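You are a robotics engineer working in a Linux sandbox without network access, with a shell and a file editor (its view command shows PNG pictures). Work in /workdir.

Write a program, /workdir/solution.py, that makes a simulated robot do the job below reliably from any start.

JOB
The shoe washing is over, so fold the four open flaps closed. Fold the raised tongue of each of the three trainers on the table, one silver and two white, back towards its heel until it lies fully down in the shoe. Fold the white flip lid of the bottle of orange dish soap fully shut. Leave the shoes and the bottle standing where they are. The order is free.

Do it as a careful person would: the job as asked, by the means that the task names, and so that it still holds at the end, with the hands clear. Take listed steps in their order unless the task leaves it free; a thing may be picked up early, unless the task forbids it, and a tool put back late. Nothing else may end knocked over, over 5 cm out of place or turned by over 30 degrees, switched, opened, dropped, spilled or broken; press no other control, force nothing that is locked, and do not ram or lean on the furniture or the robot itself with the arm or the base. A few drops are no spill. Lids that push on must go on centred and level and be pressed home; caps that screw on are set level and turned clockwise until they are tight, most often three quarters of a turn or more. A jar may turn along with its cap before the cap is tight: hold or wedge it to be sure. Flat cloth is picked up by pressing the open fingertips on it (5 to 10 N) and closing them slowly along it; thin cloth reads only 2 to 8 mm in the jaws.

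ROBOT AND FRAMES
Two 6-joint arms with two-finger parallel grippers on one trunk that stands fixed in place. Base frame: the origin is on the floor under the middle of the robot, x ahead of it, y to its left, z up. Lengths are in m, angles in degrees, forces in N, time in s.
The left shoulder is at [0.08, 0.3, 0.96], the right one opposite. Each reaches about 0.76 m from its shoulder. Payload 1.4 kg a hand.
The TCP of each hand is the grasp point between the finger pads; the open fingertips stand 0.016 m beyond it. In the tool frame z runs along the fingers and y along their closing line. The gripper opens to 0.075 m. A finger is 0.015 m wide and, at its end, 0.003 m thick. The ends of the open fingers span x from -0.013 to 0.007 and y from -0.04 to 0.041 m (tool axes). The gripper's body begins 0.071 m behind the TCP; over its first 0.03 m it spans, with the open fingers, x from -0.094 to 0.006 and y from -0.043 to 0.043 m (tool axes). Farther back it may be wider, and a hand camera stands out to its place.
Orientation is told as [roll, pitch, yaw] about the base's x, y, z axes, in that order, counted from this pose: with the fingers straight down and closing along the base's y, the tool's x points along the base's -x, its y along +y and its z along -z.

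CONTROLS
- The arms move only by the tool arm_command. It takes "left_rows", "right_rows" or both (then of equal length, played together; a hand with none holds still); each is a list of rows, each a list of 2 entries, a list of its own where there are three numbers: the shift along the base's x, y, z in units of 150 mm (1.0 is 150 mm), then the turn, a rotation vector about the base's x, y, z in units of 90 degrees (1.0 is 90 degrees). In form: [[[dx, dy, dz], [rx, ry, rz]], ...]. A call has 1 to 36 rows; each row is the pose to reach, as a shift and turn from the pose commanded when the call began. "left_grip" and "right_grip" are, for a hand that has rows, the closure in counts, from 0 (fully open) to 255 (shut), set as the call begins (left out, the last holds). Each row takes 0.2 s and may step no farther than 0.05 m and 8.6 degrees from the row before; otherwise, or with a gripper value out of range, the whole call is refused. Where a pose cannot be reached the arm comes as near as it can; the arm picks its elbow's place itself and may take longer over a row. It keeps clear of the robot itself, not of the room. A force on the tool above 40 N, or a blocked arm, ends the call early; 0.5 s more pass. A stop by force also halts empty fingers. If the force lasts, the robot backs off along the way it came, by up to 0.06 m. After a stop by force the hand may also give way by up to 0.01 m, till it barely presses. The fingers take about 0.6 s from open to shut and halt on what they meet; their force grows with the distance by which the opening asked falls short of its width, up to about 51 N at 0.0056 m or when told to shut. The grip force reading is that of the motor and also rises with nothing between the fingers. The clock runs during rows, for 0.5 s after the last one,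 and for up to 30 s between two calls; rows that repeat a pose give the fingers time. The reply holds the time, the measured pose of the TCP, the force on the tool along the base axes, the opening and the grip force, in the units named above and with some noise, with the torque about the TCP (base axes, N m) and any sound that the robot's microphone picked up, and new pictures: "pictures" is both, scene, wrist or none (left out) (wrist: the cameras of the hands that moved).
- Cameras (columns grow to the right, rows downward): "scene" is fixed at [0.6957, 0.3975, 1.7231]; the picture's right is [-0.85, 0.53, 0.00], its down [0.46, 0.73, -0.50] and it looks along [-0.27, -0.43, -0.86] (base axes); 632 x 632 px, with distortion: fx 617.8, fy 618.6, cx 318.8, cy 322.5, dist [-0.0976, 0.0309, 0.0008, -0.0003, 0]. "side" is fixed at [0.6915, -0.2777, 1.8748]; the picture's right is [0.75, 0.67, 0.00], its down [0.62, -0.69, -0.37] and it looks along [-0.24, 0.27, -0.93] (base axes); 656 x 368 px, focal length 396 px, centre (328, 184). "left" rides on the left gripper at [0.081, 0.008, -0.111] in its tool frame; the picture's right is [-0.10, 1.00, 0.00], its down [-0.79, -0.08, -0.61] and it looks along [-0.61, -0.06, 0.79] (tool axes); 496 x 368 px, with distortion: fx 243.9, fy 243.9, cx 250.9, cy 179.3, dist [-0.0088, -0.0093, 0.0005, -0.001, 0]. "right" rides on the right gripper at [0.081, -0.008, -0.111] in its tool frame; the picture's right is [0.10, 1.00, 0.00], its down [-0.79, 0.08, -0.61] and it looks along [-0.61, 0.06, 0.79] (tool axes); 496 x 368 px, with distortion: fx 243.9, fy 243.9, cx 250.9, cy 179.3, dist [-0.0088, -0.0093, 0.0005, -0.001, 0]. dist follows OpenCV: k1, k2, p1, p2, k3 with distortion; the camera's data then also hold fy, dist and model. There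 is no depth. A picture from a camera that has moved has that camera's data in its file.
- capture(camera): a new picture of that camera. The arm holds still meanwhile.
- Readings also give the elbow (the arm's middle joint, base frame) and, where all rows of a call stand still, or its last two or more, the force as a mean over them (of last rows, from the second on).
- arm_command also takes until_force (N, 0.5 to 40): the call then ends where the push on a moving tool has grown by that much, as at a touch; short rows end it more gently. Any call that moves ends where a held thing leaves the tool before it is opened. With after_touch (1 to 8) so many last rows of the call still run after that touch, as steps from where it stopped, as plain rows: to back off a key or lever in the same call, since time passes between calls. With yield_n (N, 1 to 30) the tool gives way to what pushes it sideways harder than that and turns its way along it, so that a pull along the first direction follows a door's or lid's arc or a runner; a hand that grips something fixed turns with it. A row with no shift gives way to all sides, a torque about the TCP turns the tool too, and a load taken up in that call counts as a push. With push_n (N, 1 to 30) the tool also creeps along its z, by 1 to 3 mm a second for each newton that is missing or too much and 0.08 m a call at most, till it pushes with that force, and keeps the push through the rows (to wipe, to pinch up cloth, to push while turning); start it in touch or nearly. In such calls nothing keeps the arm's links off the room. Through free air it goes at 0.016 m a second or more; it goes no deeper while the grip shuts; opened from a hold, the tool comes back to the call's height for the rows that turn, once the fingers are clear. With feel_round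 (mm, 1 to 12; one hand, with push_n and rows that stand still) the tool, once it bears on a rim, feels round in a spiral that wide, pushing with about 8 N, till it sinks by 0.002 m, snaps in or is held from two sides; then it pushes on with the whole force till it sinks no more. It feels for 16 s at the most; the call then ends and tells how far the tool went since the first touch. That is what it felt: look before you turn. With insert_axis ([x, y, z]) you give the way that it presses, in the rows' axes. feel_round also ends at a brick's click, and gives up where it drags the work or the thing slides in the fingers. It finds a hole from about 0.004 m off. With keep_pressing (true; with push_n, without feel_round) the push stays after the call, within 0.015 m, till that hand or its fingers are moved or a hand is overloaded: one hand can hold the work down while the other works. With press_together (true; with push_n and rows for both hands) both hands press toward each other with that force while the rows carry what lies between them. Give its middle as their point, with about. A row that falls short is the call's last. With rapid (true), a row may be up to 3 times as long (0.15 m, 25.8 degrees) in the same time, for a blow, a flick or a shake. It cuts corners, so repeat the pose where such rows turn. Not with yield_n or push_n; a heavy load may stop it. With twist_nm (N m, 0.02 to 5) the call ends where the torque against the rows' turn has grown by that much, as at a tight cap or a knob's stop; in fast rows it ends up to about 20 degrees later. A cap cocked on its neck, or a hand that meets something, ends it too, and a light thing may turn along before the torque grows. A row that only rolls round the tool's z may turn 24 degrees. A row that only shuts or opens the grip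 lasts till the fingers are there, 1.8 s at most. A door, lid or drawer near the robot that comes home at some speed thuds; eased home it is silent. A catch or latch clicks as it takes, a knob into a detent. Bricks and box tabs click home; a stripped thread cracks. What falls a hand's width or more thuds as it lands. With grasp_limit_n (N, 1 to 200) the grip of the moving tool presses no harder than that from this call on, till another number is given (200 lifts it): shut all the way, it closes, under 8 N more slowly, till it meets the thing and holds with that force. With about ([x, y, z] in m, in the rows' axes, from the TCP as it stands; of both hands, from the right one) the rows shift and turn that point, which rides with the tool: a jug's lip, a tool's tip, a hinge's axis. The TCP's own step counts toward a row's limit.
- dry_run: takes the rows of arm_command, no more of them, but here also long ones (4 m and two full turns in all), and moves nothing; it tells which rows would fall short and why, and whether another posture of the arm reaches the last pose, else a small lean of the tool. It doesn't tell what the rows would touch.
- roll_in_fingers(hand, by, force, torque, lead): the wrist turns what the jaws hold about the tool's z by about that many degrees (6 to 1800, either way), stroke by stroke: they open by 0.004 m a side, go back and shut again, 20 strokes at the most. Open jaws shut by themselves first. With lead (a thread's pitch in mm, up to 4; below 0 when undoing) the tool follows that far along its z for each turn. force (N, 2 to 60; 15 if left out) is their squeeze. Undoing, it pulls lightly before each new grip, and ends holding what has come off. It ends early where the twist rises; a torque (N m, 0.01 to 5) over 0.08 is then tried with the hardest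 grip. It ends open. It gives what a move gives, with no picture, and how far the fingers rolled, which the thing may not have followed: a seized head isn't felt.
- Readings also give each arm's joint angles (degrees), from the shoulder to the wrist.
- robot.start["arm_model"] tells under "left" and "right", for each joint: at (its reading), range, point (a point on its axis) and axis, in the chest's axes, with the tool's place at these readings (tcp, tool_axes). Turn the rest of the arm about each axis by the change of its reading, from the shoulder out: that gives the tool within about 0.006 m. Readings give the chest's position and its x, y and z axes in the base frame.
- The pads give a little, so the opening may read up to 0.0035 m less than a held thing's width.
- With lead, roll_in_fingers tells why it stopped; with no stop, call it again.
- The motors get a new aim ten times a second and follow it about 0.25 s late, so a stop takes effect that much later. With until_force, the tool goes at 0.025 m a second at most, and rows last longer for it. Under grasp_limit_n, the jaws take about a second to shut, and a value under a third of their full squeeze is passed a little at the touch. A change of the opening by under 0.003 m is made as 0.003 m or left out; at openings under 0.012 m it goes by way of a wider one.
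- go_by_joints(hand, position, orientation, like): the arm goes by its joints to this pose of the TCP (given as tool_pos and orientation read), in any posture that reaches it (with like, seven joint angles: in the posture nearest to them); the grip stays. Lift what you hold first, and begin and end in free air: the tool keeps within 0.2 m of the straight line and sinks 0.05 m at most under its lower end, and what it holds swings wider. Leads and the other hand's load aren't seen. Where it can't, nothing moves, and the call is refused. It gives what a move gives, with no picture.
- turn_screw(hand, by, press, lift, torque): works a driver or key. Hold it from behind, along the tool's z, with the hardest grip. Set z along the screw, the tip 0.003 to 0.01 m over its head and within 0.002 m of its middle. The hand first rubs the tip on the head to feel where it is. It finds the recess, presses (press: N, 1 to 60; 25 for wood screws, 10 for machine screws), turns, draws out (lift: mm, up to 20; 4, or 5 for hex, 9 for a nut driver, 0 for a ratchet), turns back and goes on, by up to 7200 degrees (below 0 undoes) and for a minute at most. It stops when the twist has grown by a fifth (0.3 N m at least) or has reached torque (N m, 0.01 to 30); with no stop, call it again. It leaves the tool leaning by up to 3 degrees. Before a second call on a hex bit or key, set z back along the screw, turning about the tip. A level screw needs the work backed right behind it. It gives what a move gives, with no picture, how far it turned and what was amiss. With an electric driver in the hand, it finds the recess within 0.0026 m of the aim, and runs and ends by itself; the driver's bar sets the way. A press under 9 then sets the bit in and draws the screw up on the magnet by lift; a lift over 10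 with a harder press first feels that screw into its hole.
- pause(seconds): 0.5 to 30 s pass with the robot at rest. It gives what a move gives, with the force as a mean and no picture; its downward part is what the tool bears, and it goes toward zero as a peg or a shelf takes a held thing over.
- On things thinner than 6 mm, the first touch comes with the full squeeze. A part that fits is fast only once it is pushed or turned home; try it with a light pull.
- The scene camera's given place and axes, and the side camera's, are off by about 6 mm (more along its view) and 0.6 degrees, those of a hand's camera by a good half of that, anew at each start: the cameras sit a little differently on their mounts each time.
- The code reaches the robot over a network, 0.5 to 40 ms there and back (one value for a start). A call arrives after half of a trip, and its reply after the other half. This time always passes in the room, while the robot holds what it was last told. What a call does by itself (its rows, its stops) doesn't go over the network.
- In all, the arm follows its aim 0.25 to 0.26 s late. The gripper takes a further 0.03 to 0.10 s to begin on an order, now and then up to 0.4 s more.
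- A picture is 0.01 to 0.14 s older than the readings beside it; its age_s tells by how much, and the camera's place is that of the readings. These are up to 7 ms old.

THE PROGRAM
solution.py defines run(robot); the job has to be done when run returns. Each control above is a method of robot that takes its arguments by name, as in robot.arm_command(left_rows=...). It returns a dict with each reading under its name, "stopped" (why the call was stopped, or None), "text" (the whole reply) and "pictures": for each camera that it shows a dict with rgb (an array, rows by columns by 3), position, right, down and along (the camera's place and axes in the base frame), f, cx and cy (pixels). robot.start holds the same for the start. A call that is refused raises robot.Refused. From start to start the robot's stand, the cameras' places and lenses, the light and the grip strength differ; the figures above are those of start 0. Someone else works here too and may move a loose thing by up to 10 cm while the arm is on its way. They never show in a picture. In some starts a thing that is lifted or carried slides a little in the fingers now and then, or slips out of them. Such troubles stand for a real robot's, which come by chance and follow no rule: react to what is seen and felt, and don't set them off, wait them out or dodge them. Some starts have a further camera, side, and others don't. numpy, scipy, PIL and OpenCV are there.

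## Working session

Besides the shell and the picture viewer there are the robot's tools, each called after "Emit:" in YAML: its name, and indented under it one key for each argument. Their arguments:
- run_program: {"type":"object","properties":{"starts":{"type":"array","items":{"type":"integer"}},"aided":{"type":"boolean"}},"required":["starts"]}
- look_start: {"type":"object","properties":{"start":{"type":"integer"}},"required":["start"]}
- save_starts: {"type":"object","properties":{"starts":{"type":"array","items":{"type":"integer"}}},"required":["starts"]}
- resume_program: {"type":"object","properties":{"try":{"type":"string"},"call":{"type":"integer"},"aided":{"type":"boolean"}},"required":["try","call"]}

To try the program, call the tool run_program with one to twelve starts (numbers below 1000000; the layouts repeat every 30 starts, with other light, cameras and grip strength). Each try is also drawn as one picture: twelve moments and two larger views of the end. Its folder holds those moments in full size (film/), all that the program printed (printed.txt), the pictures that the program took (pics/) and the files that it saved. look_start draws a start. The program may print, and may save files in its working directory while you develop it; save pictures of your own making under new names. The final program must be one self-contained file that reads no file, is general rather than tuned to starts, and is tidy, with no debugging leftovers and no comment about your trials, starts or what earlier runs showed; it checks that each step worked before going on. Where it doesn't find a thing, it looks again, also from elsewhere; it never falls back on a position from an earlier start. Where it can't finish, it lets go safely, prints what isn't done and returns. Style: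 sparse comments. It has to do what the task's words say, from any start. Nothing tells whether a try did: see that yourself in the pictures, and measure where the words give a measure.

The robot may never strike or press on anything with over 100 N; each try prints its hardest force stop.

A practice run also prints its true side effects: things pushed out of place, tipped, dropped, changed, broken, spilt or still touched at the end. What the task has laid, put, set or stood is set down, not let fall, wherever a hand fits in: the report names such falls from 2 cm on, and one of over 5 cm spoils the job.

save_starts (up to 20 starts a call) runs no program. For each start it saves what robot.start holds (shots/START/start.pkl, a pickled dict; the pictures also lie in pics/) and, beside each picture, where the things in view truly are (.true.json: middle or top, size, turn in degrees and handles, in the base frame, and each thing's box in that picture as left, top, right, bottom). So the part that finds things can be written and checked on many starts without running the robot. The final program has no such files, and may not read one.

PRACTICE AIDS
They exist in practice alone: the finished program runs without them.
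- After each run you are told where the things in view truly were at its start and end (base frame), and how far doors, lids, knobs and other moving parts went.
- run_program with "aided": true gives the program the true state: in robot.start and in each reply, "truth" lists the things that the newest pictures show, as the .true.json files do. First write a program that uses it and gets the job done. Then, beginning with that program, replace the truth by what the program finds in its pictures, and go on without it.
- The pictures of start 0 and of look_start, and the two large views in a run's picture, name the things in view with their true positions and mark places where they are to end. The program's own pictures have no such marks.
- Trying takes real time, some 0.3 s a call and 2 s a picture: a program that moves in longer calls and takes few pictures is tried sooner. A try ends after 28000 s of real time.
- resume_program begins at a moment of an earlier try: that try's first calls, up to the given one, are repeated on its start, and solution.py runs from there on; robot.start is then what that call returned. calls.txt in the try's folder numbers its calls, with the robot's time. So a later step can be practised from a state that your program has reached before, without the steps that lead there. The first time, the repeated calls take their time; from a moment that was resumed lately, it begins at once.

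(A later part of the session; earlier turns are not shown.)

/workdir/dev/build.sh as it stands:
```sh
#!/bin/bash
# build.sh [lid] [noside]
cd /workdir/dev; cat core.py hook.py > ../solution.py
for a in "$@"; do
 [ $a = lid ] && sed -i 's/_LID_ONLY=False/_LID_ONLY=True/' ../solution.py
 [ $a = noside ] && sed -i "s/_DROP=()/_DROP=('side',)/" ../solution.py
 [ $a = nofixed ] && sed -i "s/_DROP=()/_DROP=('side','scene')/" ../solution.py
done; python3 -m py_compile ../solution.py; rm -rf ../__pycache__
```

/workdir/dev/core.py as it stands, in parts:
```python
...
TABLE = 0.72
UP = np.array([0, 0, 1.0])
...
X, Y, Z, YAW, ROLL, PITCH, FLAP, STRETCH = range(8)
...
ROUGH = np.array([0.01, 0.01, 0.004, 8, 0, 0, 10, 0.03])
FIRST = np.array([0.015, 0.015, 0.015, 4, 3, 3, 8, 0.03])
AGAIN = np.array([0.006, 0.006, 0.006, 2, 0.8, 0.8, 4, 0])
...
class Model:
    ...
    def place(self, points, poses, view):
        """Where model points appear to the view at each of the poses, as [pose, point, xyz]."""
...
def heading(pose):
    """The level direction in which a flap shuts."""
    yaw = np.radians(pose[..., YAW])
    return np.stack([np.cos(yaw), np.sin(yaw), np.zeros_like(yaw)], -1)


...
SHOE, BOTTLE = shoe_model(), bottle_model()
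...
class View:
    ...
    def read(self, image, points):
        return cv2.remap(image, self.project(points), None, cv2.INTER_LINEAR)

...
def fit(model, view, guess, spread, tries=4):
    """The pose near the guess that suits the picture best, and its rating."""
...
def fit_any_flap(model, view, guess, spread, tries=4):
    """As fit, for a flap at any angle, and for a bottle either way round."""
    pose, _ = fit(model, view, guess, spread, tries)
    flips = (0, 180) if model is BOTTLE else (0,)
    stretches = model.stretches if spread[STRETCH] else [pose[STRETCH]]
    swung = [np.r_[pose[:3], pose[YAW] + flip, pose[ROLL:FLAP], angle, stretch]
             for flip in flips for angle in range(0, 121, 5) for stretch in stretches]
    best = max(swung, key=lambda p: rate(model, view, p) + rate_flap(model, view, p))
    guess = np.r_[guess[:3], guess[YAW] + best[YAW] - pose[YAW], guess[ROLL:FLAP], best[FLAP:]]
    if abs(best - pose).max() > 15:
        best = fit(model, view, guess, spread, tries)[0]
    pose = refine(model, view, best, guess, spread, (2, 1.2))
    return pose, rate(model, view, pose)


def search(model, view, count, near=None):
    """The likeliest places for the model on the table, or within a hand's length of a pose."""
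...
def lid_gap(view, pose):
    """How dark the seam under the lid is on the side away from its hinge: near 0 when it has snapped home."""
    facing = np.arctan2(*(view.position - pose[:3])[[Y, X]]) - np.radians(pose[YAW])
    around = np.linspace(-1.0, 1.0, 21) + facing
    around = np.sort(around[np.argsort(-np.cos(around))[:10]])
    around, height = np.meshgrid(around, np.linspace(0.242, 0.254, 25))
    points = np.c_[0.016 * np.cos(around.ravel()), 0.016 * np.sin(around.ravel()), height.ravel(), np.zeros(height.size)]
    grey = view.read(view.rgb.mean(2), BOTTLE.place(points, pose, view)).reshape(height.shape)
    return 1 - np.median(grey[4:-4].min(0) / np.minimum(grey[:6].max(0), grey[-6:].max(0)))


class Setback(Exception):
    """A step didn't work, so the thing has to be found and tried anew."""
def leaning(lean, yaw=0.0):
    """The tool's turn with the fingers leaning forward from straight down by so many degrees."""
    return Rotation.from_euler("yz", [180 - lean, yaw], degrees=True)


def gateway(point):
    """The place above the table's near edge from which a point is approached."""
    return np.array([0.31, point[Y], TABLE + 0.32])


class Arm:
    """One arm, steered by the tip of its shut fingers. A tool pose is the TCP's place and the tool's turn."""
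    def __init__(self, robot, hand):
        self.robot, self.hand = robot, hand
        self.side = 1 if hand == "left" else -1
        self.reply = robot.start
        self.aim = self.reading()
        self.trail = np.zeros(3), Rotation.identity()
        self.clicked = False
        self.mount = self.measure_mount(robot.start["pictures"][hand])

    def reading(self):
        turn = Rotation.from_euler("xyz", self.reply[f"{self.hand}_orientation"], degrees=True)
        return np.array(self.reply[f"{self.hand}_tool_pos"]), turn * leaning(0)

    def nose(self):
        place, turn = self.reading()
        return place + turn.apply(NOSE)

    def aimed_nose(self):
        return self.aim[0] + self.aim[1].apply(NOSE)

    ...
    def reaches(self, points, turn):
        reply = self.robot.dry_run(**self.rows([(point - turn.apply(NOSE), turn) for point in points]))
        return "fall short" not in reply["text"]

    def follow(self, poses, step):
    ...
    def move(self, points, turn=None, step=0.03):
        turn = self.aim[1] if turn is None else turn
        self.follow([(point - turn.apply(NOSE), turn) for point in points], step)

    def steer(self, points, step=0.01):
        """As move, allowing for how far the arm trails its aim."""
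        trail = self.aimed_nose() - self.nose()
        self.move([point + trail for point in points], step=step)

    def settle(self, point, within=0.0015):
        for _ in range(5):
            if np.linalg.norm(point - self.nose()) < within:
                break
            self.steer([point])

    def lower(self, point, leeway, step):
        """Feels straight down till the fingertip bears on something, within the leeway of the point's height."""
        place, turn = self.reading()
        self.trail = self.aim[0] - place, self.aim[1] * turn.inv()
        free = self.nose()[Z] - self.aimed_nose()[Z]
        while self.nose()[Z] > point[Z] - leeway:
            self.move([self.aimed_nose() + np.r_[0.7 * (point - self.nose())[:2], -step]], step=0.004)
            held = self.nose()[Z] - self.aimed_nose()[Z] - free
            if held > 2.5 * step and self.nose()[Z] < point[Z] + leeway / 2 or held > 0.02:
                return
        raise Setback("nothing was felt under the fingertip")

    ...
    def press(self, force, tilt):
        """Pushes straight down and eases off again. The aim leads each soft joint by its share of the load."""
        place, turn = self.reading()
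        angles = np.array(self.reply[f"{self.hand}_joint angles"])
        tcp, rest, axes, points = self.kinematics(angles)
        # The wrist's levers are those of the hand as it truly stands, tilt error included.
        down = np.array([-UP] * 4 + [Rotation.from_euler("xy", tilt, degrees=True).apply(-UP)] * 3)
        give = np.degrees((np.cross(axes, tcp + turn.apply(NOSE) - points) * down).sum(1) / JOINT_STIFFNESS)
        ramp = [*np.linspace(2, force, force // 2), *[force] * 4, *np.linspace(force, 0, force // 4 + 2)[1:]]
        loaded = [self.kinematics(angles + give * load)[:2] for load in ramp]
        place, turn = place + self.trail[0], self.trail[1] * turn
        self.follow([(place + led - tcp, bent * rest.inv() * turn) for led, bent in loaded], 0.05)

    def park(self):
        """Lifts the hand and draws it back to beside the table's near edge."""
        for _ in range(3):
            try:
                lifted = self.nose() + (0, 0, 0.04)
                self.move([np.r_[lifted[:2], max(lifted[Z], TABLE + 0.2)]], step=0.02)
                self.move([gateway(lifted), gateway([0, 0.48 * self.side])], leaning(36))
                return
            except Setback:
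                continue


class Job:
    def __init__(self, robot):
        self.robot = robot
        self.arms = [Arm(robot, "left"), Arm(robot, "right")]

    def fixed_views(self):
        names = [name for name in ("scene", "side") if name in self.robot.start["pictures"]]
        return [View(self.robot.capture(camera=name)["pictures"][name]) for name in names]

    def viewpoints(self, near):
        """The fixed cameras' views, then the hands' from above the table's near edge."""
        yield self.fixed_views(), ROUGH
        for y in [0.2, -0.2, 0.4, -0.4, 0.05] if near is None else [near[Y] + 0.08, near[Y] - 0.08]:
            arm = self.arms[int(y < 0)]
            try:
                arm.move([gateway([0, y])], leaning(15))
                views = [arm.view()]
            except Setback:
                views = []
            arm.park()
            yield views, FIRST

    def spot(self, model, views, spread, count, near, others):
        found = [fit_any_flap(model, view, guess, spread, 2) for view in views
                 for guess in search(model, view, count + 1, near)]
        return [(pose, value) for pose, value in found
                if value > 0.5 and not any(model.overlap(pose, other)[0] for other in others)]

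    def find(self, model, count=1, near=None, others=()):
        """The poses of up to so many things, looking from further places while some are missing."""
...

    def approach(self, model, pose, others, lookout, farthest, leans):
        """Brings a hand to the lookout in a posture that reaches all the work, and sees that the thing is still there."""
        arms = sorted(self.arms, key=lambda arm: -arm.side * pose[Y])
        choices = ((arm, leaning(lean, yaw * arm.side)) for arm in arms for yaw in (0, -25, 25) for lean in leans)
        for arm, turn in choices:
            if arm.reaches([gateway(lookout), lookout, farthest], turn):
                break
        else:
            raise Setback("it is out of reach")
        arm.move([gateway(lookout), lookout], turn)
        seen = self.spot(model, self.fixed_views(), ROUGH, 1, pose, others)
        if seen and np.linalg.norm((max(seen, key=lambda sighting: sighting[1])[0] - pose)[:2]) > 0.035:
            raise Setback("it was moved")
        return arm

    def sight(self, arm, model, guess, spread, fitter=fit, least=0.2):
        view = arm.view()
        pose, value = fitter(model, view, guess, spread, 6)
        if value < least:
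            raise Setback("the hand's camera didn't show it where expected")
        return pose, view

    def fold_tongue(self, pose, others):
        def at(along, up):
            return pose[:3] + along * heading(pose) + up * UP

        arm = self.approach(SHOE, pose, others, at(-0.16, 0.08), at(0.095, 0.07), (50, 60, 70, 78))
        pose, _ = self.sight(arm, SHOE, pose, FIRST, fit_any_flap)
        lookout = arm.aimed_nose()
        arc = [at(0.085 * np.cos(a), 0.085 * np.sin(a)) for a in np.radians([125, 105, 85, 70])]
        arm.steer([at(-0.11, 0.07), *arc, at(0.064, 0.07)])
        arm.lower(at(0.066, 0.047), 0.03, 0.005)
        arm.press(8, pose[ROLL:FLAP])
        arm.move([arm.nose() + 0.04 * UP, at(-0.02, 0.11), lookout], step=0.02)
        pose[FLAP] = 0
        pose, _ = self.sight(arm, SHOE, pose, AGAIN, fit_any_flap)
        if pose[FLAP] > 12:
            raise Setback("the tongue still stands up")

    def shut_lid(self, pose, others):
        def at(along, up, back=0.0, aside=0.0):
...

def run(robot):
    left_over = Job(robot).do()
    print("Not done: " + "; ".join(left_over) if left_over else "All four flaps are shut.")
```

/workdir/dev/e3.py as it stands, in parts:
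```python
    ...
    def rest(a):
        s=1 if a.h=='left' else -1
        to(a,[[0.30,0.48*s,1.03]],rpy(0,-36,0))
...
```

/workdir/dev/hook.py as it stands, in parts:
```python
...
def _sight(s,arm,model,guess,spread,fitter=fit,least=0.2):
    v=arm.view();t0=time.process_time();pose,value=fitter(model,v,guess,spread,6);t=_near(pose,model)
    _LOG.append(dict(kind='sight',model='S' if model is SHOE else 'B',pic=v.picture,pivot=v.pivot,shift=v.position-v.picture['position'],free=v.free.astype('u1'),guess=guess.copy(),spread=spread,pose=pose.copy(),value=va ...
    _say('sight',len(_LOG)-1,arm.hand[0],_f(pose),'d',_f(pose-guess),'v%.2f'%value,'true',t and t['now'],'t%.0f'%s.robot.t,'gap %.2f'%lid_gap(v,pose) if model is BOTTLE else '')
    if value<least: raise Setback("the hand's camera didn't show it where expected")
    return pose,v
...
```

```bash
cd /workdir/dev; cp core.py core_v1.py; python3 - <<'E'
s=open('core.py').read()
def rep(a,b):
    global s
    assert s.count(a)==1,(s.count(a),a)
    s=s.replace(a,b)
rep('''    """As fit, for a flap at any angle, and for a bottle either way round."""
    pose, _ = fit(model, view, guess, spread, tries)
    flips = (0, 180) if model is BOTTLE else (0,)
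    stretches = model.stretches if spread[STRETCH] else [pose[STRETCH]]
    swung = [np.r_[pose[:3], pose[YAW] + flip, pose[ROLL:FLAP], angle, stretch]
             for flip in flips for angle in range(0, 121, 5) for stretch in stretches]
''','''    """As fit, for a flap at any angle, and for a bottle with a raised lid either way round."""
    pose, _ = fit(model, view, guess, spread, tries)
    swings = [(0, angle) for angle in range(0, 121, 5)]
    if model is BOTTLE:
        swings += [(180, angle) for angle in range(30, 121, 5)]
    stretches = model.stretches if spread[STRETCH] else [pose[STRETCH]]
    swung = [np.r_[pose[:3], pose[YAW] + flip, pose[ROLL:FLAP], angle, stretch]
             for flip, angle in swings for stretch in stretches]
''')
rep('''    around, height = np.meshgrid(around, np.linspace(0.242, 0.254, 25))
    points = np.c_[0.016 * np.cos(around.ravel()), 0.016 * np.sin(around.ravel()), height.ravel(), np.zeros(height.size)]
''','''    around, height = np.meshgrid(around, np.linspace(0.242, 0.254, 25))
    points = np.dstack([0.016 * np.cos(around), 0.016 * np.sin(around), height, 0 * height]).reshape(-1, 4)
''')
rep('''    def settle(self, point, within=0.0015):
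        for _ in range(5):
            if np.linalg.norm(point - self.nose()) < within:
                break
            self.steer([point])
''','''    def lift(self, height):
        self.move([self.aimed_nose() + height * UP], step=0.01)

    def sink(self, point, step):
        """One step down, drawing the fingertip towards the point's plumb line."""
        self.move([self.aimed_nose() + np.r_[0.7 * (point - self.nose())[:2], -step]], step=0.004)

    def settle(self, point):
        """Comes down to the point in small steps, which the joints follow without sticking."""
        for _ in range(15):
            above = self.nose()[Z] - point[Z]
            if above < 0.002:
                break
            self.sink(point, min(above, 0.004))
''')
rep('''        while self.nose()[Z] > point[Z] - leeway:
            self.move([self.aimed_nose() + np.r_[0.7 * (point - self.nose())[:2], -step]], step=0.004)
''','''        while self.nose()[Z] > point[Z] - leeway:
            self.sink(point, step)
''')
rep('''        self.follow([(place + led - tcp, bent * rest.inv() * turn) for led, bent in loaded], 0.05)
''','''        try:
            self.follow([(place + led - tcp, bent * rest.inv() * turn) for led, bent in loaded], 0.049)
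        except Setback:
            # The jolt of a catch that takes can trip the force limit.
            if not self.clicked:
                raise
''')
rep('''                lifted = self.nose() + (0, 0, 0.04)
                self.move([np.r_[lifted[:2], max(lifted[Z], TABLE + 0.2)]], step=0.02)
                self.move([gateway(lifted), gateway([0, 0.48 * self.side])], leaning(36))
                return
            except Setback:
                continue
''','''                self.lift(max(0.04, TABLE + 0.2 - self.nose()[Z]), 0.02)
                self.move([gateway(self.nose()[Y]), self.berth], leaning(36))
            except (Setback, self.robot.Refused):
                continue
            if np.linalg.norm(self.aimed_nose() - self.nose()) > 0.015:
                self.aim = self.reading()
            return
''')
rep('''    def lift(self, height):
        self.move([self.aimed_nose() + height * UP], step=0.01)
''','''    def lift(self, height, step=0.01):
        self.move([self.aimed_nose() + height * UP], step=step)
''')
rep('''def gateway(point):
    """The place above the table's near edge from which a point is approached."""
    return np.array([0.31, point[Y], TABLE + 0.32])
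''','''def gateway(y):
    """The place above the table's near edge from which things at this y are approached."""
    return np.array([0.31, y, TABLE + 0.32])
''')
rep('''        self.side = 1 if hand == "left" else -1
''','''        self.side = 1 if hand == "left" else -1
        self.berth = gateway(0.48 * self.side)
''')
rep("arm.move([gateway([0, y])], leaning(15))","arm.move([gateway(y)], leaning(15))")
i=s.index('    def approach(');j=s.index('def run(robot)')
s=s[:i]+'''    def approach(self, model, pose, others, lookout, farthest, leans):
        """Brings a hand to the lookout in a posture that reaches all the work, then checks the thing's place."""
        arms = sorted(self.arms, key=lambda arm: -arm.side * pose[Y])
        choices = ((arm, leaning(lean, yaw * arm.side)) for arm in arms for yaw in (0, -25, 25) for lean in leans)
        for arm, turn in choices:
            if arm.reaches([gateway(lookout[Y]), lookout, farthest], turn):
                break
        else:
            raise Setback("it is out of reach")
        arm.move([gateway(lookout[Y]), lookout], turn)
        seen = self.spot(model, self.fixed_views(), ROUGH, 1, pose, others)
        if seen:
            if np.linalg.norm((seen[0][0] - pose)[:2]) > 0.035:
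                raise Setback("it was moved")
            pose[:2] = seen[0][0][:2]
        return arm

    def sight(self, arm, model, guess, spread, fitter=fit, least=0.2):
        view = arm.view()
        pose, value = fitter(model, view, guess, spread, 6)
        if value < least or np.linalg.norm((pose - guess)[:3]) > 3 * spread[X]:
            raise Setback("the hand's camera didn't show it where expected")
        return pose, view

    def fold_tongue(self, pose, others):
        def at(along, up):
            return pose[:3] + along * heading(pose) + up * UP

        arm = self.approach(SHOE, pose, others, at(-0.16, 0.08), at(0.095, 0.07), (50, 60, 70, 78))
        pose, _ = self.sight(arm, SHOE, pose, FIRST, fit_any_flap, 0.35)
        lookout = arm.aimed_nose()
        arc = [at(0.085 * np.cos(a), 0.085 * np.sin(a)) for a in np.radians([125, 105, 85, 70])]
        arm.steer([at(-0.11, 0.07), *arc, at(0.064, 0.07)])
        arm.lower(at(0.066, 0.047), 0.03, 0.005)
        arm.press(8, pose[ROLL:FLAP])
        arm.move([arm.aimed_nose() + 0.04 * UP, at(-0.02, 0.11), lookout], step=0.02)
        pose[FLAP] = 0
        pose, _ = self.sight(arm, SHOE, pose, AGAIN, fit_any_flap, 0.35)
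        pose[ROLL:FLAP] = 0
        from_above = [seen[FLAP] for seen, _ in self.spot(SHOE, self.fixed_views(), ROUGH, 1, pose, others)]
        if pose[FLAP] > 12 or min(from_above, default=0) > 30:
            raise Setback("the tongue still stands up")

    def shut_lid(self, pose, others):
        def at(along, up, back=0.0, outward=0.0):
            return pose[:3] + along * heading(pose) + (-back, outward * np.sign(pose[Y]), up)

        # Once the lid is folded over, the pictures no longer tell which side its hinge is on.
        if heading(pose) @ self.lid_heading < 0:
            pose[YAW] += 180
        leans = 36, 43, 50, 58, 66
        arm = self.approach(BOTTLE, pose, others, at(0, 0.11, 0.15, 0.07), at(0, 0.035, -0.015), leans)
        pose[FLAP:] = 80, 1
        pose, _ = self.sight(arm, BOTTLE, pose, FIRST * [1, 1, 1, 2, 1, 1, 1, 0], fit_any_flap, 0.3)
        arm.steer([at(0, 0.06, 0.05, 0.05)], 0.02)
        pose, _ = self.sight(arm, BOTTLE, pose, AGAIN, fit_any_flap)
        arm.clicked = False
        raised = pose[FLAP] > 12
        if raised:
            self.lid_heading = heading(pose)
            arm.steer([at(-0.054, 0.06), at(-0.054, 0.036)], 0.02)
            pose, _ = self.sight(arm, BOTTLE, pose, AGAIN)
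            arm.settle(at(-0.054, 0.024))
            arm.steer([at(-0.009, 0.024), at(0.001, 0.02)], 0.004)
            arm.lower(at(0.001, 0.01), 0.01, 0.003)
            arm.lift(0.03)
            pose[FLAP] = 6
        arm.steer([at(0.011, 0.038)])
        pose, view = self.sight(arm, BOTTLE, pose, AGAIN, fit_any_flap)
        if pose[FLAP] > 15:
            raise Setback("the lid didn't fold over")
        if raised or lid_gap(view, pose) > 0.1:
            self.snap(arm, at(0.011, 0.011), pose[ROLL:FLAP])
        arm.steer([at(0, 0.04, 0.01)], 0.02)
        pose[FLAP] = 2
        pose, view = self.sight(arm, BOTTLE, pose, AGAIN, least=0.15)
        if pose[FLAP] > 12 or lid_gap(view, pose) > 0.2:
            raise Setback("the lid hasn't snapped home")

    def snap(self, arm, point, tilt):
        """Presses on the point, harder each time, till a catch clicks."""
        for force in range(12, 37, 4):
            if arm.clicked:
                break
            if np.linalg.norm(arm.nose() - point) > 0.004:
                arm.lift(max(0.0, point[Z] + 0.02 - arm.nose()[Z]))
                arm.settle(point + 0.011 * UP)
                arm.lower(point, 0.01, 0.003)
            if not arm.clicked:
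                arm.press(force, tilt)
        arm.lift(0.028)

    def close(self, model, pose, others):
        """Shuts one flap, in a few tries. Gives the thing's last pose and what is still amiss, if anything."""
        amiss = None
        for _ in range(5):
            seen = self.find(model, near=pose, others=others) or self.find(model, others=others)
            if not seen:
                return pose, "it can't be found any more"
            pose, amiss = seen[0], None
            try:
                (self.fold_tongue if model is SHOE else self.shut_lid)(pose.copy(), others)
            except (Setback, self.robot.Refused) as setback:
                amiss = str(setback)
            self.park()
            if amiss is None:
                break
        return pose, amiss

    def park(self):
        for arm in self.arms:
            if np.linalg.norm(arm.nose() - arm.berth) > 0.04:
                arm.park()

    def do(self):
        """Shuts all the flaps. Gives what is left undone."""
        self.park()
        left_over = []
        for model, name, count in (SHOE, "trainer's tongue", 3), (BOTTLE, "bottle's lid", 1):
            poses = self.find(model, count)
            left_over += [f"a {name}: not found"] * (count - len(poses))
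            for k in range(len(poses)):
                poses[k], amiss = self.close(model, poses[k], poses[:k] + poses[k + 1:])
                if amiss:
                    left_over.append(f"the {name} at y = {poses[k][Y]:.2f}: {amiss}")
        return left_over


'''+s[j:]
rep('''        self.arms = [Arm(robot, "left"), Arm(robot, "right")]
''','''        self.arms = [Arm(robot, "left"), Arm(robot, "right")]
        self.lid_heading = np.zeros(3)
''')
rep('''    def spot(self, model, views, spread, count, near, others):
        found = [fit_any_flap(model, view, guess, spread, 2) for view in views
                 for guess in search(model, view, count + 1, near)]
        return [(pose, value) for pose, value in found
''','''    def spot(self, model, views, spread, count, near, others):
        """The poses and ratings of what the views show of the model, the best first."""
        found = [fit_any_flap(model, view, guess, spread, 2) for view in views
                 for guess in search(model, view, count + 1, near)]
        return [(pose, value) for pose, value in sorted(found, key=lambda sighting: -sighting[1])
''')
rep('''            except Setback:
                views = []''','''            except (Setback, self.robot.Refused):
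                views = []''')
open('core.py','w').write(s)
h=open('hook.py').read()
h=h.replace("if value<least: raise","if value<least or np.linalg.norm((pose - guess)[:3]) > 3 * spread[X]: raise")
open('hook.py','w').write(h)
E
awk 'length>120{print FILENAME": "FNR": "length}' core.py; ./build.sh lid noside
```

```text
(no output)
```

Emit:
run_program:
  starts: [7,8,9,11,12,13,14,16]
  aided: true

```text
start 7: the program ran to its end; ended at 80 s after 48 calls; force stops 1, the hardest at 40 N; side effects: none; picture: runs/015_start7/film.png
truly, at the start (base frame, m): silver trainer tongue middle [0.422, -0.3, 0.831], turned to 100.1 degrees (shut 0.0, open 150.0); white left trainer tongue middle [0.454, -0.1, 0.832], turned to 70.0 degrees (shut 0.0, open 150.0); white right trainer tongue middle [0.454, 0.1, 0.832], turned to 70.0 degrees (shut 0.0, open 150.0); dish soap flip lid middle [0.5, 0.302, 0.987], turned to 88.0 degrees (shut 0.0, open 150.0); silver trainer middle [0.522, -0.301, 0.775], turned -180.0 degrees; dish soap bottle middle [0.5, 0.28, 0.843], turned 90.0 degrees; white left trainer middle [0.522, -0.099, 0.774], turned 180.0 degrees; white right trainer middle [0.522, 0.099, 0.774], turned -180.0 degrees; green brush pot middle [0.65, 0.418, 0.763], turned 90.0 degrees; red brush pot middle [0.632, 0.518, 0.763], turned 90.0 degrees
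truly, at the end (base frame, m): silver trainer tongue middle [0.422, -0.3, 0.831], turned to 100.1 degrees (shut 0.0, open 150.0); white left trainer tongue middle [0.454, -0.1, 0.832], turned to 70.0 degrees (shut 0.0, open 150.0); white right trainer tongue middle [0.454, 0.1, 0.832], turned to 70.0 degrees (shut 0.0, open 150.0); dish soap flip lid middle [0.5, 0.28, 0.973], turned to -0.0 degrees (shut 0.0, open 150.0); dish soap bottle middle [0.5, 0.28, 0.843], turned 90.0 degrees; silver trainer middle [0.522, -0.301, 0.775], turned -180.0 degrees; red brush pot middle [0.632, 0.518, 0.763], turned 90.0 degrees
truly, parts that move: silver trainer tongue turns from 0 (shut) to 150 (open) degrees: 100.1 at the start, 100.1 to 100.1 on the way, 100.1 at the end; white left trainer tongue turns from 0 (shut) to 150 (open) degrees: 70 at the start, 70 to 70 on the way, 70 at the end; white right trainer tongue turns from 0 (shut) to 150 (open) degrees: 70 at the start, 70 to 70 on the way, 70 at the end; dish soap flip lid turns from 0 (shut) to 150 (open) degrees: 88 at the start, -0 to 88 on the way, -0 at the end
Not done: None
t80 cpu19 [] ['28']

start 8: the program ran to its end; ended at 78 s after 47 calls; force stops 0; side effects: none; picture: runs/015_start8/film.png
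truly, at the start (base frame, m): silver trainer tongue middle [0.472, -0.3, 0.831], turned to 100.1 degrees (shut 0.0, open 150.0); white left trainer tongue middle [0.504, -0.1, 0.832], turned to 70.0 degrees (shut 0.0, open 150.0); white right trainer tongue middle [0.504, 0.1, 0.832], turned to 70.0 degrees (shut 0.0, open 150.0); dish soap flip lid middle [0.55, 0.302, 0.987], turned to 88.0 degrees (shut 0.0, open 150.0); dish soap bottle middle [0.55, 0.28, 0.843], turned 90.0 degrees; white right trainer middle [0.572, 0.099, 0.774], turned -180.0 degrees; green brush pot middle [0.7, 0.418, 0.763], turned 90.0 degrees; silver trainer middle [0.572, -0.301, 0.775], turned -180.0 degrees; red brush pot middle [0.682, 0.518, 0.763], turned 90.0 degrees
truly, at the end (base frame, m): silver trainer tongue middle [0.472, -0.3, 0.831], turned to 100.1 degrees (shut 0.0, open 150.0); white left trainer tongue middle [0.504, -0.1, 0.832], turned to 70.0 degrees (shut 0.0, open 150.0); white right trainer tongue middle [0.504, 0.1, 0.832], turned to 70.0 degrees (shut 0.0, open 150.0); dish soap flip lid middle [0.55, 0.28, 0.973], turned to -0.0 degrees (shut 0.0, open 150.0); dish soap bottle middle [0.55, 0.28, 0.843], turned 90.0 degrees; silver trainer middle [0.572, -0.301, 0.775], turned -180.0 degrees
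truly, parts that move: silver trainer tongue turns from 0 (shut) to 150 (open) degrees: 100.1 at the start, 100.1 to 100.1 on the way, 100.1 at the end; white left trainer tongue turns from 0 (shut) to 150 (open) degrees: 70 at the start, 70 to 70 on the way, 70 at the end; white right trainer tongue turns from 0 (shut) to 150 (open) degrees: 70 at the start, 70 to 70 on the way, 70 at the end; dish soap flip lid turns from 0 (shut) to 150 (open) degrees: 88 at the start, -0 to 88 on the way, -0 at the end
Not done: None
t78 cpu20 [] ['24']

start 9: the program ran to its end; ended at 74 s after 54 calls; force stops 0; side effects: none; picture: runs/015_start9/film.png
truly, at the start (base frame, m): silver trainer tongue middle [0.522, -0.3, 0.831], turned to 100.1 degrees (shut 0.0, open 150.0); white left trainer tongue middle [0.554, -0.1, 0.832], turned to 70.0 degrees (shut 0.0, open 150.0); white right trainer tongue middle [0.554, 0.1, 0.832], turned to 70.0 degrees (shut 0.0, open 150.0); dish soap flip lid middle [0.6, 0.302, 0.987], turned to 88.0 degrees (shut 0.0, open 150.0); dish soap bottle middle [0.6, 0.28, 0.843], turned 90.0 degrees; white right trainer middle [0.622, 0.099, 0.774], turned -180.0 degrees; green brush pot middle [0.75, 0.418, 0.763], turned 90.0 degrees; silver trainer middle [0.622, -0.301, 0.775], turned -180.0 degrees; red brush pot middle [0.732, 0.518, 0.763], turned 90.0 degrees
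truly, at the end (base frame, m): silver trainer tongue middle [0.522, -0.3, 0.831], turned to 100.1 degrees (shut 0.0, open 150.0); white left trainer tongue middle [0.554, -0.1, 0.832], turned to 70.0 degrees (shut 0.0, open 150.0); white right trainer tongue middle [0.554, 0.1, 0.832], turned to 70.0 degrees (shut 0.0, open 150.0); dish soap flip lid middle [0.6, 0.28, 0.973], turned to -0.0 degrees (shut 0.0, open 150.0); dish soap bottle middle [0.6, 0.28, 0.843], turned 90.0 degrees
truly, parts that move: silver trainer tongue turns from 0 (shut) to 150 (open) degrees: 100.1 at the start, 100.1 to 100.1 on the way, 100.1 at the end; white left trainer tongue turns from 0 (shut) to 150 (open) degrees: 70 at the start, 70 to 70 on the way, 70 at the end; white right trainer tongue turns from 0 (shut) to 150 (open) degrees: 70 at the start, 70 to 70 on the way, 70 at the end; dish soap flip lid turns from 0 (shut) to 150 (open) degrees: 88 at the start, -0 to 88 on the way, -0 at the end
Not done: None
t74 cpu19 [] ['16']

start 11: the program ran to its end; ended at 72 s after 48 calls; force stops 1, the hardest at 40 N; side effects: none; picture: runs/015_start11/film.png
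truly, at the start (base frame, m): silver trainer tongue middle [0.472, -0.3, 0.831], turned to 100.1 degrees (shut 0.0, open 150.0); white left trainer tongue middle [0.504, -0.1, 0.832], turned to 70.0 degrees (shut 0.0, open 150.0); white right trainer tongue middle [0.504, 0.1, 0.832], turned to 70.0 degrees (shut 0.0, open 150.0); dish soap flip lid middle [0.55, 0.302, 0.987], turned to 88.0 degrees (shut 0.0, open 150.0); dish soap bottle middle [0.55, 0.28, 0.843], turned 90.0 degrees; white right trainer middle [0.572, 0.099, 0.774], turned -180.0 degrees; green brush pot middle [0.7, 0.418, 0.763], turned 90.0 degrees; silver trainer middle [0.572, -0.301, 0.775], turned -180.0 degrees; red brush pot middle [0.682, 0.518, 0.763], turned 90.0 degrees
truly, at the end (base frame, m): silver trainer tongue middle [0.472, -0.3, 0.831], turned to 100.1 degrees (shut 0.0, open 150.0); white left trainer tongue middle [0.504, -0.1, 0.832], turned to 70.0 degrees (shut 0.0, open 150.0); white right trainer tongue middle [0.504, 0.1, 0.832], turned to 70.0 degrees (shut 0.0, open 150.0); dish soap flip lid middle [0.55, 0.28, 0.973], turned to -0.0 degrees (shut 0.0, open 150.0); dish soap bottle middle [0.55, 0.28, 0.843], turned 90.0 degrees; silver trainer middle [0.572, -0.301, 0.775], turned -180.0 degrees
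truly, parts that move: silver trainer tongue turns from 0 (shut) to 150 (open) degrees: 100.1 at the start, 100.1 to 100.1 on the way, 100.1 at the end; white left trainer tongue turns from 0 (shut) to 150 (open) degrees: 70 at the start, 70 to 70 on the way, 70 at the end; white right trainer tongue turns from 0 (shut) to 150 (open) degrees: 70 at the start, 70 to 70 on the way, 70 at the end; dish soap flip lid turns from 0 (shut) to 150 (open) degrees: 88 at the start, -0 to 88 on the way, -0 at the end
Not done: None
t72 cpu20 [] ['20']

start 12: the program ran to its end; ended at 82 s after 54 calls; force stops 0; side effects: none; picture: runs/015_start12/film.png
truly, at the start (base frame, m): silver trainer tongue middle [0.522, -0.3, 0.831], turned to 100.1 degrees (shut 0.0, open 150.0); white left trainer tongue middle [0.554, -0.1, 0.832], turned to 70.0 degrees (shut 0.0, open 150.0); white right trainer tongue middle [0.554, 0.1, 0.832], turned to 70.0 degrees (shut 0.0, open 150.0); dish soap flip lid middle [0.6, 0.302, 0.987], turned to 88.0 degrees (shut 0.0, open 150.0); dish soap bottle middle [0.6, 0.28, 0.843], turned 90.0 degrees; white right trainer middle [0.622, 0.099, 0.774], turned -180.0 degrees; green brush pot middle [0.75, 0.418, 0.763], turned 90.0 degrees; silver trainer middle [0.622, -0.301, 0.775], turned -180.0 degrees; red brush pot middle [0.732, 0.518, 0.763], turned 90.0 degrees
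truly, at the end (base frame, m): silver trainer tongue middle [0.522, -0.3, 0.831], turned to 100.1 degrees (shut 0.0, open 150.0); white left trainer tongue middle [0.554, -0.1, 0.832], turned to 70.0 degrees (shut 0.0, open 150.0); white right trainer tongue middle [0.554, 0.1, 0.832], turned to 70.0 degrees (shut 0.0, open 150.0); dish soap flip lid middle [0.6, 0.28, 0.973], turned to -0.0 degrees (shut 0.0, open 150.0); dish soap bottle middle [0.6, 0.28, 0.843], turned 90.0 degrees
truly, parts that move: silver trainer tongue turns from 0 (shut) to 150 (open) degrees: 100.1 at the start, 100.1 to 100.1 on the way, 100.1 at the end; white left trainer tongue turns from 0 (shut) to 150 (open) degrees: 70 at the start, 70 to 70 on the way, 70 at the end; white right trainer tongue turns from 0 (shut) to 150 (open) degrees: 70 at the start, 70 to 70 on the way, 70 at the end; dish soap flip lid turns from 0 (shut) to 150 (open) degrees: 88 at the start, -0 to 88 on the way, -0 at the end
Not done: None
t82 cpu19 [] ['24']

start 13: the program ran to its end; ended at 72 s after 47 calls; force stops 0; side effects: none; picture: runs/015_start13/film.png
truly, at the start (base frame, m): silver trainer tongue middle [0.422, -0.3, 0.831], turned to 100.1 degrees (shut 0.0, open 150.0); white left trainer tongue middle [0.454, -0.1, 0.832], turned to 70.0 degrees (shut 0.0, open 150.0); white right trainer tongue middle [0.454, 0.1, 0.832], turned to 70.0 degrees (shut 0.0, open 150.0); dish soap flip lid middle [0.5, 0.302, 0.987], turned to 88.0 degrees (shut 0.0, open 150.0); silver trainer middle [0.522, -0.301, 0.775], turned -180.0 degrees; dish soap bottle middle [0.5, 0.28, 0.843], turned 90.0 degrees; white left trainer middle [0.522, -0.099, 0.774], turned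 180.0 degrees; white right trainer middle [0.522, 0.099, 0.774], turned -180.0 degrees; green brush pot middle [0.65, 0.418, 0.763], turned 90.0 degrees; red brush pot middle [0.632, 0.518, 0.763], turned 90.0 degrees
truly, at the end (base frame, m): silver trainer tongue middle [0.422, -0.3, 0.831], turned to 100.1 degrees (shut 0.0, open 150.0); white left trainer tongue middle [0.454, -0.1, 0.832], turned to 70.0 degrees (shut 0.0, open 150.0); white right trainer tongue middle [0.454, 0.1, 0.832], turned to 70.0 degrees (shut 0.0, open 150.0); dish soap flip lid middle [0.5, 0.28, 0.973], turned to -0.0 degrees (shut 0.0, open 150.0); dish soap bottle middle [0.5, 0.28, 0.843], turned 90.0 degrees; silver trainer middle [0.522, -0.301, 0.775], turned -180.0 degrees; red brush pot middle [0.632, 0.518, 0.763], turned 90.0 degrees; green brush pot middle [0.65, 0.418, 0.763], turned 90.0 degrees
truly, parts that move: silver trainer tongue turns from 0 (shut) to 150 (open) degrees: 100.1 at the start, 100.1 to 100.1 on the way, 100.1 at the end; white left trainer tongue turns from 0 (shut) to 150 (open) degrees: 70 at the start, 70 to 70 on the way, 70 at the end; white right trainer tongue turns from 0 (shut) to 150 (open) degrees: 70 at the start, 70 to 70 on the way, 70 at the end; dish soap flip lid turns from 0 (shut) to 150 (open) degrees: 88 at the start, -0 to 88 on the way, -0 at the end
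Not done: None
t72 cpu19 [] ['20']

start 14: the program ran to its end; ended at 66 s after 46 calls; force stops 0; side effects: none; picture: runs/015_start14/film.png
truly, at the start (base frame, m): silver trainer tongue middle [0.472, -0.3, 0.831], turned to 100.1 degrees (shut 0.0, open 150.0); white left trainer tongue middle [0.504, -0.1, 0.832], turned to 70.0 degrees (shut 0.0, open 150.0); white right trainer tongue middle [0.504, 0.1, 0.832], turned to 70.0 degrees (shut 0.0, open 150.0); dish soap flip lid middle [0.55, 0.302, 0.987], turned to 88.0 degrees (shut 0.0, open 150.0); dish soap bottle middle [0.55, 0.28, 0.843], turned 90.0 degrees; white right trainer middle [0.572, 0.099, 0.774], turned -180.0 degrees; green brush pot middle [0.7, 0.418, 0.763], turned 90.0 degrees; silver trainer middle [0.572, -0.301, 0.775], turned -180.0 degrees; red brush pot middle [0.682, 0.518, 0.763], turned 90.0 degrees
truly, at the end (base frame, m): silver trainer tongue middle [0.472, -0.3, 0.831], turned to 100.1 degrees (shut 0.0, open 150.0); white left trainer tongue middle [0.504, -0.1, 0.832], turned to 70.0 degrees (shut 0.0, open 150.0); white right trainer tongue middle [0.504, 0.1, 0.832], turned to 70.0 degrees (shut 0.0, open 150.0); dish soap flip lid middle [0.55, 0.28, 0.973], turned to -0.0 degrees (shut 0.0, open 150.0); dish soap bottle middle [0.55, 0.28, 0.843], turned 90.0 degrees
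truly, parts that move: silver trainer tongue turns from 0 (shut) to 150 (open) degrees: 100.1 at the start, 100.1 to 100.1 on the way, 100.1 at the end; white left trainer tongue turns from 0 (shut) to 150 (open) degrees: 70 at the start, 70 to 70 on the way, 70 at the end; white right trainer tongue turns from 0 (shut) to 150 (open) degrees: 70 at the start, 70 to 70 on the way, 70 at the end; dish soap flip lid turns from 0 (shut) to 150 (open) degrees: 88 at the start, -0 to 88 on the way, -0 at the end
Not done: None
t66 cpu20 [] ['12']

start 16: the program ran to its end; ended at 104 s after 71 calls; force stops 1, the hardest at 40 N; side effects: none; picture: runs/015_start16/film.png
truly, at the start (base frame, m): silver trainer tongue middle [0.422, -0.3, 0.831], turned to 100.1 degrees (shut 0.0, open 150.0); white left trainer tongue middle [0.454, -0.1, 0.832], turned to 70.0 degrees (shut 0.0, open 150.0); white right trainer tongue middle [0.454, 0.1, 0.832], turned to 70.0 degrees (shut 0.0, open 150.0); dish soap flip lid middle [0.5, 0.302, 0.987], turned to 88.0 degrees (shut 0.0, open 150.0); silver trainer middle [0.522, -0.301, 0.775], turned -180.0 degrees; dish soap bottle middle [0.5, 0.28, 0.843], turned 90.0 degrees; white left trainer middle [0.522, -0.099, 0.774], turned 180.0 degrees; white right trainer middle [0.522, 0.099, 0.774], turned -180.0 degrees; green brush pot middle [0.65, 0.418, 0.763], turned 90.0 degrees; red brush pot middle [0.632, 0.518, 0.763], turned 90.0 degrees
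truly, at the end (base frame, m): silver trainer tongue middle [0.422, -0.3, 0.831], turned to 100.1 degrees (shut 0.0, open 150.0); white left trainer tongue middle [0.454, -0.1, 0.832], turned to 70.0 degrees (shut 0.0, open 150.0); white right trainer tongue middle [0.454, 0.1, 0.832], turned to 70.0 degrees (shut 0.0, open 150.0); dish soap flip lid middle [0.5, 0.28, 0.973], turned to -0.0 degrees (shut 0.0, open 150.0); dish soap bottle middle [0.5, 0.28, 0.843], turned 90.0 degrees; silver trainer middle [0.522, -0.301, 0.775], turned -180.0 degrees; red brush pot middle [0.632, 0.518, 0.763], turned 90.0 degrees
truly, parts that move: silver trainer tongue turns from 0 (shut) to 150 (open) degrees: 100.1 at the start, 100.1 to 100.1 on the way, 100.1 at the end; white left trainer tongue turns from 0 (shut) to 150 (open) degrees: 70 at the start, 70 to 70 on the way, 70 at the end; white right trainer tongue turns from 0 (shut) to 150 (open) degrees: 70 at the start, 70 to 70 on the way, 70 at the end; dish soap flip lid turns from 0 (shut) to 150 (open) degrees: 88 at the start, -0 to 88 on the way, -0 at the end
Not done: None
t104 cpu20 [] ['32']
```

```bash
cd /workdir; for s in 7 11 16; do echo == $s; grep -v '^spot\|^mount\|^post' runs/015_start$s/log.txt | cut -c1-170 | tail -n +3; done; for s in 8 9 12 13 14; do grep -h 'press\|lower' runs/015_start$s/log.txt | cut -c1-75; grep -h '^sight' runs/015_start$s/log.txt | awk '{printf "%s/%s ", $(NF-5),$NF}'; echo; done
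```

```text
== 7
sight 5 l [501 280 971 -84.8 -2.6 -0.8 86.7 1.00] d [1 -4 -0 -0.0 0.0 0.0 0.7 0.00] v0.47 true 88.0 t30 gap 0.02
  settle [2, 5, 17]/[3, 3, 13] [2, 1, 10]/[2, -1, 9] [0, 0, 2]/[1, -2, 5] [1, 0, 0]/[1, -1, 3]
  lower: nose-point [5.9, -0.4, 1.4] lag [8.0, 0.5, 9.9] z/lag 14/2 15/5 13/6 8/4 4/4 2/4 1/7 1/10
sight 6 l [497 278 972 -85.0 -2.8 -0.3 6.0 1.00] d [-4 -2 1 -0.2 -0.1 0.5 0.0 0.00] v0.42 true 6.1 t44 gap 0.44
  settle [4, 4, 17]/[3, 3, 15] [1, 1, 11]/[0, 0, 11] [0, 0, 4]/[-1, 0, 7] [-1, 0, 0]/[0, 0, 3]
  lower: nose-point [0.5, 0.0, 0.9] lag [3.7, -0.2, 4.6] z/lag 11/-3 8/-3 6/-2 3/-2 1/-1 1/2 1/5
  press 12 tilt [-2.8 -0.3] crept [0.1, -0.5, 0.5] False
  press 16 tilt [-2.8 -0.3] crept [-1.1, -0.4, 1.5] False
  press 20 tilt [-2.8 -0.3] crept [-1.9, 0.5, -1.6] False
  press 24 tilt [-2.8 -0.3] crept [-0.3, -0.4, 0.2] False
  REPLY stopped in row 15 (left hand): the force on the tool passed its limit at 40 N (the readings are from after the stop); the commanded pose is now the measured one c
  press 28 tilt [-2.8 -0.3] crept [-0.7, -0.9, -4.7] True
sight 7 l [497 281 970 -85.1 -2.9 -0.7 3.2 1.00] d [0 3 -1 -0.1 -0.1 -0.5 1.2 0.00] v0.44 true -0.0 t75 gap 0.01
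== 11
sight 5 l [550 281 960 273.7 -5.5 2.4 86.0 1.00] d [-0 -0 0 0.4 -0.2 -0.2 0.2 0.00] v0.39 true 88.0 t30 gap 0.03
  settle [5, -1, 14]/[6, -2, 13] [2, -1, 5]/[2, -1, 9] [1, -1, 1]/[1, 0, 5]
  lower: nose-point [2.7, -0.3, -0.1] lag [7.9, 0.4, 9.9] z/lag 15/1 12/1 9/1 5/0 3/1 1/2 0/4 0/7 -0/10
sight 6 l [547 281 960 273.5 -5.0 3.0 5.8 1.00] d [-3 0 -0 -0.2 0.5 0.6 -0.2 0.00] v0.39 true 6.1 t44 gap 0.44
  settle [3, 0, 20]/[4, -1, 19] [3, 0, 19]/[2, -1, 15] [0, 0, 8]/[0, -1, 11] [0, 0, 5]/[0, -1, 7] [1, 0, 1]/[0, -1, 3]
  lower: nose-point [2.3, -0.1, 0.6] lag [5.7, 0.2, 7.7] z/lag 12/-2 8/-3 4/-4 2/-2 1/-1 1/2 1/5 1/8
  press 12 tilt [-5.  3.] crept [0.3, 0.2, 0.3] False
  press 16 tilt [-5.  3.] crept [-0.4, -0.7, -0.2] False
  REPLY stopped in row 10 (left hand): the force on the tool passed its limit at 40 N (the readings are from after the stop); the commanded pose is now the measured one c
  press 20 tilt [-5.  3.] crept [1.2, 0.3, -3.7] True
sight 7 l [547 283 960 273.5 -4.9 2.6 2.3 1.00] d [0 2 0 0.0 0.0 -0.4 0.3 0.00] v0.35 true -0.0 t67 gap 0.02
== 16
sight 5 l [498 280 973 -87.6 -0.3 -0.8 86.3 1.00] d [1 -1 1 -0.0 0.0 -0.3 0.4 0.00] v0.43 true 88.0 t31 gap 0.01
  settle [3, 0, 15]/[3, 0, 13] [1, 0, 8]/[2, 0, 9] [1, 0, 3]/[1, 0, 5] [0, 0, -1]/[0, 0, 2]
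  lower: nose-point [2.0, -0.2, -0.4] lag [4.6, 0.1, 7.2] z/lag 13/-1 11/0 7/-0 3/-1 1/-0 -0/1 -0/4 -0/7
sight 6 l [497 279 973 -87.7 -0.3 -0.5 5.8 1.00] d [-2 -2 0 -0.1 -0.0 0.3 -0.2 0.00] v0.40 true 6.2 t44 gap 0.53
  settle [2, 1, 19]/[2, 1, 17] [1, 0, 17]/[1, 0, 13] [0, 0, 11]/[1, 0, 9] [0, 0, 8]/[1, 0, 5] [0, 0, 4]/[1, 0, 1] [1, 0, -1]/[0, 0, -2]
  lower: nose-point [2.5, -0.3, -0.8] lag [7.3, -0.7, 11.4] z/lag 10/2 7/1 4/1 0/1 -0/3 -0/6 -1/9 -1/11
  press 12 tilt [-0.3 -0.5] crept [1.2, 0.1, 0.4] False
  press 16 tilt [-0.3 -0.5] crept [0.5, 0.7, 0.2] False
  settle [2, 0, 7]/[4, 0, 7] [2, 1, 5]/[2, 0, 3] [1, 0, -1]/[1, -1, -1]
  lower: nose-point [2.2, -0.4, -0.6] lag [7.6, -0.3, 10.2] z/lag 10/0 6/-1 3/-1 0/-1 0/2 -0/5 -0/7 -1/10
  press 20 tilt [-0.3 -0.5] crept [1.8, -0.3, 0.8] False
  settle [2, -1, 4]/[2, -1, 8] [1, 0, 1]/[1, -1, 4]
  lower: nose-point [2.1, 0.0, -0.0] lag [5.0, -0.3, 5.8] z/lag 12/-3 9/-3 7/-3 3/-3 1/-2 0/0 -0/3 -0/6
  press 24 tilt [-0.3 -0.5] crept [0.6, 0.3, 0.4] False
  press 28 tilt [-0.3 -0.5] crept [-0.8, 0.8, 0.0] False
  REPLY stopped in row 17 (left hand): the force on the tool passed its limit at 40 N (the readings are from after the stop); the commanded pose is now the measured one c
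  press 32 tilt [-0.3 -0.5] crept [1.5, -1.6, -4.3] True
sight 7 l [497 280 972 -87.8 -0.4 -0.4 2.3 1.00] d [-0 2 -1 -0.1 -0.0 0.1 0.3 0.00] v0.31 true -0.0 t99 gap 0.01
  lower: nose-point [0.9, -0.1, 1.0] lag [4.6, -0.4, 7.0] z/lag 13/-2 11/-1
  lower: nose-point [1.0, 0.1, 0.7] lag [4.1, 0.1, 8.0] z/lag 9/-1 6/-2 2/-
  press 12 tilt [-0.5  0.8] crept [-0.1, 0.2, 0.4] False
  press 16 tilt [-0.5  0.8] crept [1.0, -1.2, 0.1] False
  press 20 tilt [-0.5  0.8] crept [-0.2, 0.2, 0.0] False
  press 24 tilt [-0.5  0.8] crept [-1.6, -0.7, -3.2] True
v0.84/0.01 v0.68/0.01 v0.48/0.01 v0.38/0.49 v0.35/0.02 
  lower: nose-point [1.7, -0.1, 1.6] lag [5.1, 0.8, 6.3] z/lag 13/-3 8/-5 6
  lower: nose-point [3.6, -0.3, 1.1] lag [7.5, -0.2, 10.4] z/lag 11/2 7/2 4
  press 12 tilt [2.3 1.1] crept [3.7, 2.8, 0.1] False
  lower: nose-point [1.8, -0.2, 1.8] lag [2.5, 1.3, 0.8] z/lag 6/-7 4/-6 3/
  press 16 tilt [2.3 1.1] crept [1.0, 0.0, 3.9] True
v0.64/0.01 v0.50/0.02 v0.38/0.03 v0.39/0.60 v0.28/0.02 
  lower: nose-point [0.9, -0.0, -1.0] lag [5.0, -0.3, 11.0] z/lag 20/2 15/0
  lower: nose-point [0.3, -0.2, 0.3] lag [0.1, 2.3, -1.4] z/lag 10/-10 9/-8
  press 12 tilt [-0.6 -2.9] crept [1.2, 0.0, 5.0] False
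  lower: nose-point [0.7, -0.8, 0.4] lag [1.1, 1.7, 1.3] z/lag 7/-7 4/-7 1/
  press 16 tilt [-0.6 -2.9] crept [-0.6, -0.2, 2.8] False
  press 20 tilt [-0.6 -2.9] crept [-0.8, -0.1, -0.2] False
  press 24 tilt [-0.6 -2.9] crept [-1.1, -1.5, 0.3] True
v0.81/0.02 v0.76/0.02 v0.63/0.02 v0.44/0.36 v0.48/0.01 
  lower: nose-point [1.7, 0.9, 0.5] lag [5.9, -0.6, 10.9] z/lag 14/0 11/0 8
  lower: nose-point [0.7, -0.3, 0.7] lag [3.7, -1.1, 7.8] z/lag 12/-2 6/-4 
  press 12 tilt [-1.3 -5.2] crept [-0.4, 0.3, 0.7] False
  press 16 tilt [-1.3 -5.2] crept [0.2, 0.5, 0.3] False
  press 20 tilt [-1.3 -5.2] crept [-0.2, -1.3, -3.2] True
v0.85/0.02 v0.82/0.01 v0.67/0.03 v0.52/0.39 v0.48/0.00 
  lower: nose-point [1.7, -0.0, 0.1] lag [6.8, 0.2, 9.2] z/lag 15/-0 12/0 7
  lower: nose-point [3.0, -0.5, -0.6] lag [5.7, -1.3, 8.4] z/lag 12/-1 9/0 
  press 12 tilt [-0.1  2.6] crept [-0.9, -0.4, -2.5] True
v0.82/0.02 v0.67/0.01 v0.44/0.02 v0.41/0.49 v0.32/0.01 
```

```bash
cd /workdir/dev; ls -la core.py core_v1.py hook.py ../solution.py; grep -n "_DROP=\|_LID_ONLY=" ../solution.py; grep -n "range(12, 37" core.py; sed -i 's/range(12, 37, 4)/range(12, 41, 4)/' core.py; ./build.sh nofixed; grep -n "_DROP=" ../solution.py
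```

```text
-rw-r--r-- 1 agent agent 39013 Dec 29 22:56 ../solution.py
-rw-r--r-- 1 agent agent 34805 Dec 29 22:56 core.py
-rw-r--r-- 1 agent agent 33162 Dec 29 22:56 core_v1.py
-rw-r--r-- 1 agent agent  4202 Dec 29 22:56 hook.py
707:_DROP=('side',);_LID_ONLY=True
637:        for force in range(12, 37, 4):
707:_DROP=('side','scene');_LID_ONLY=False
```

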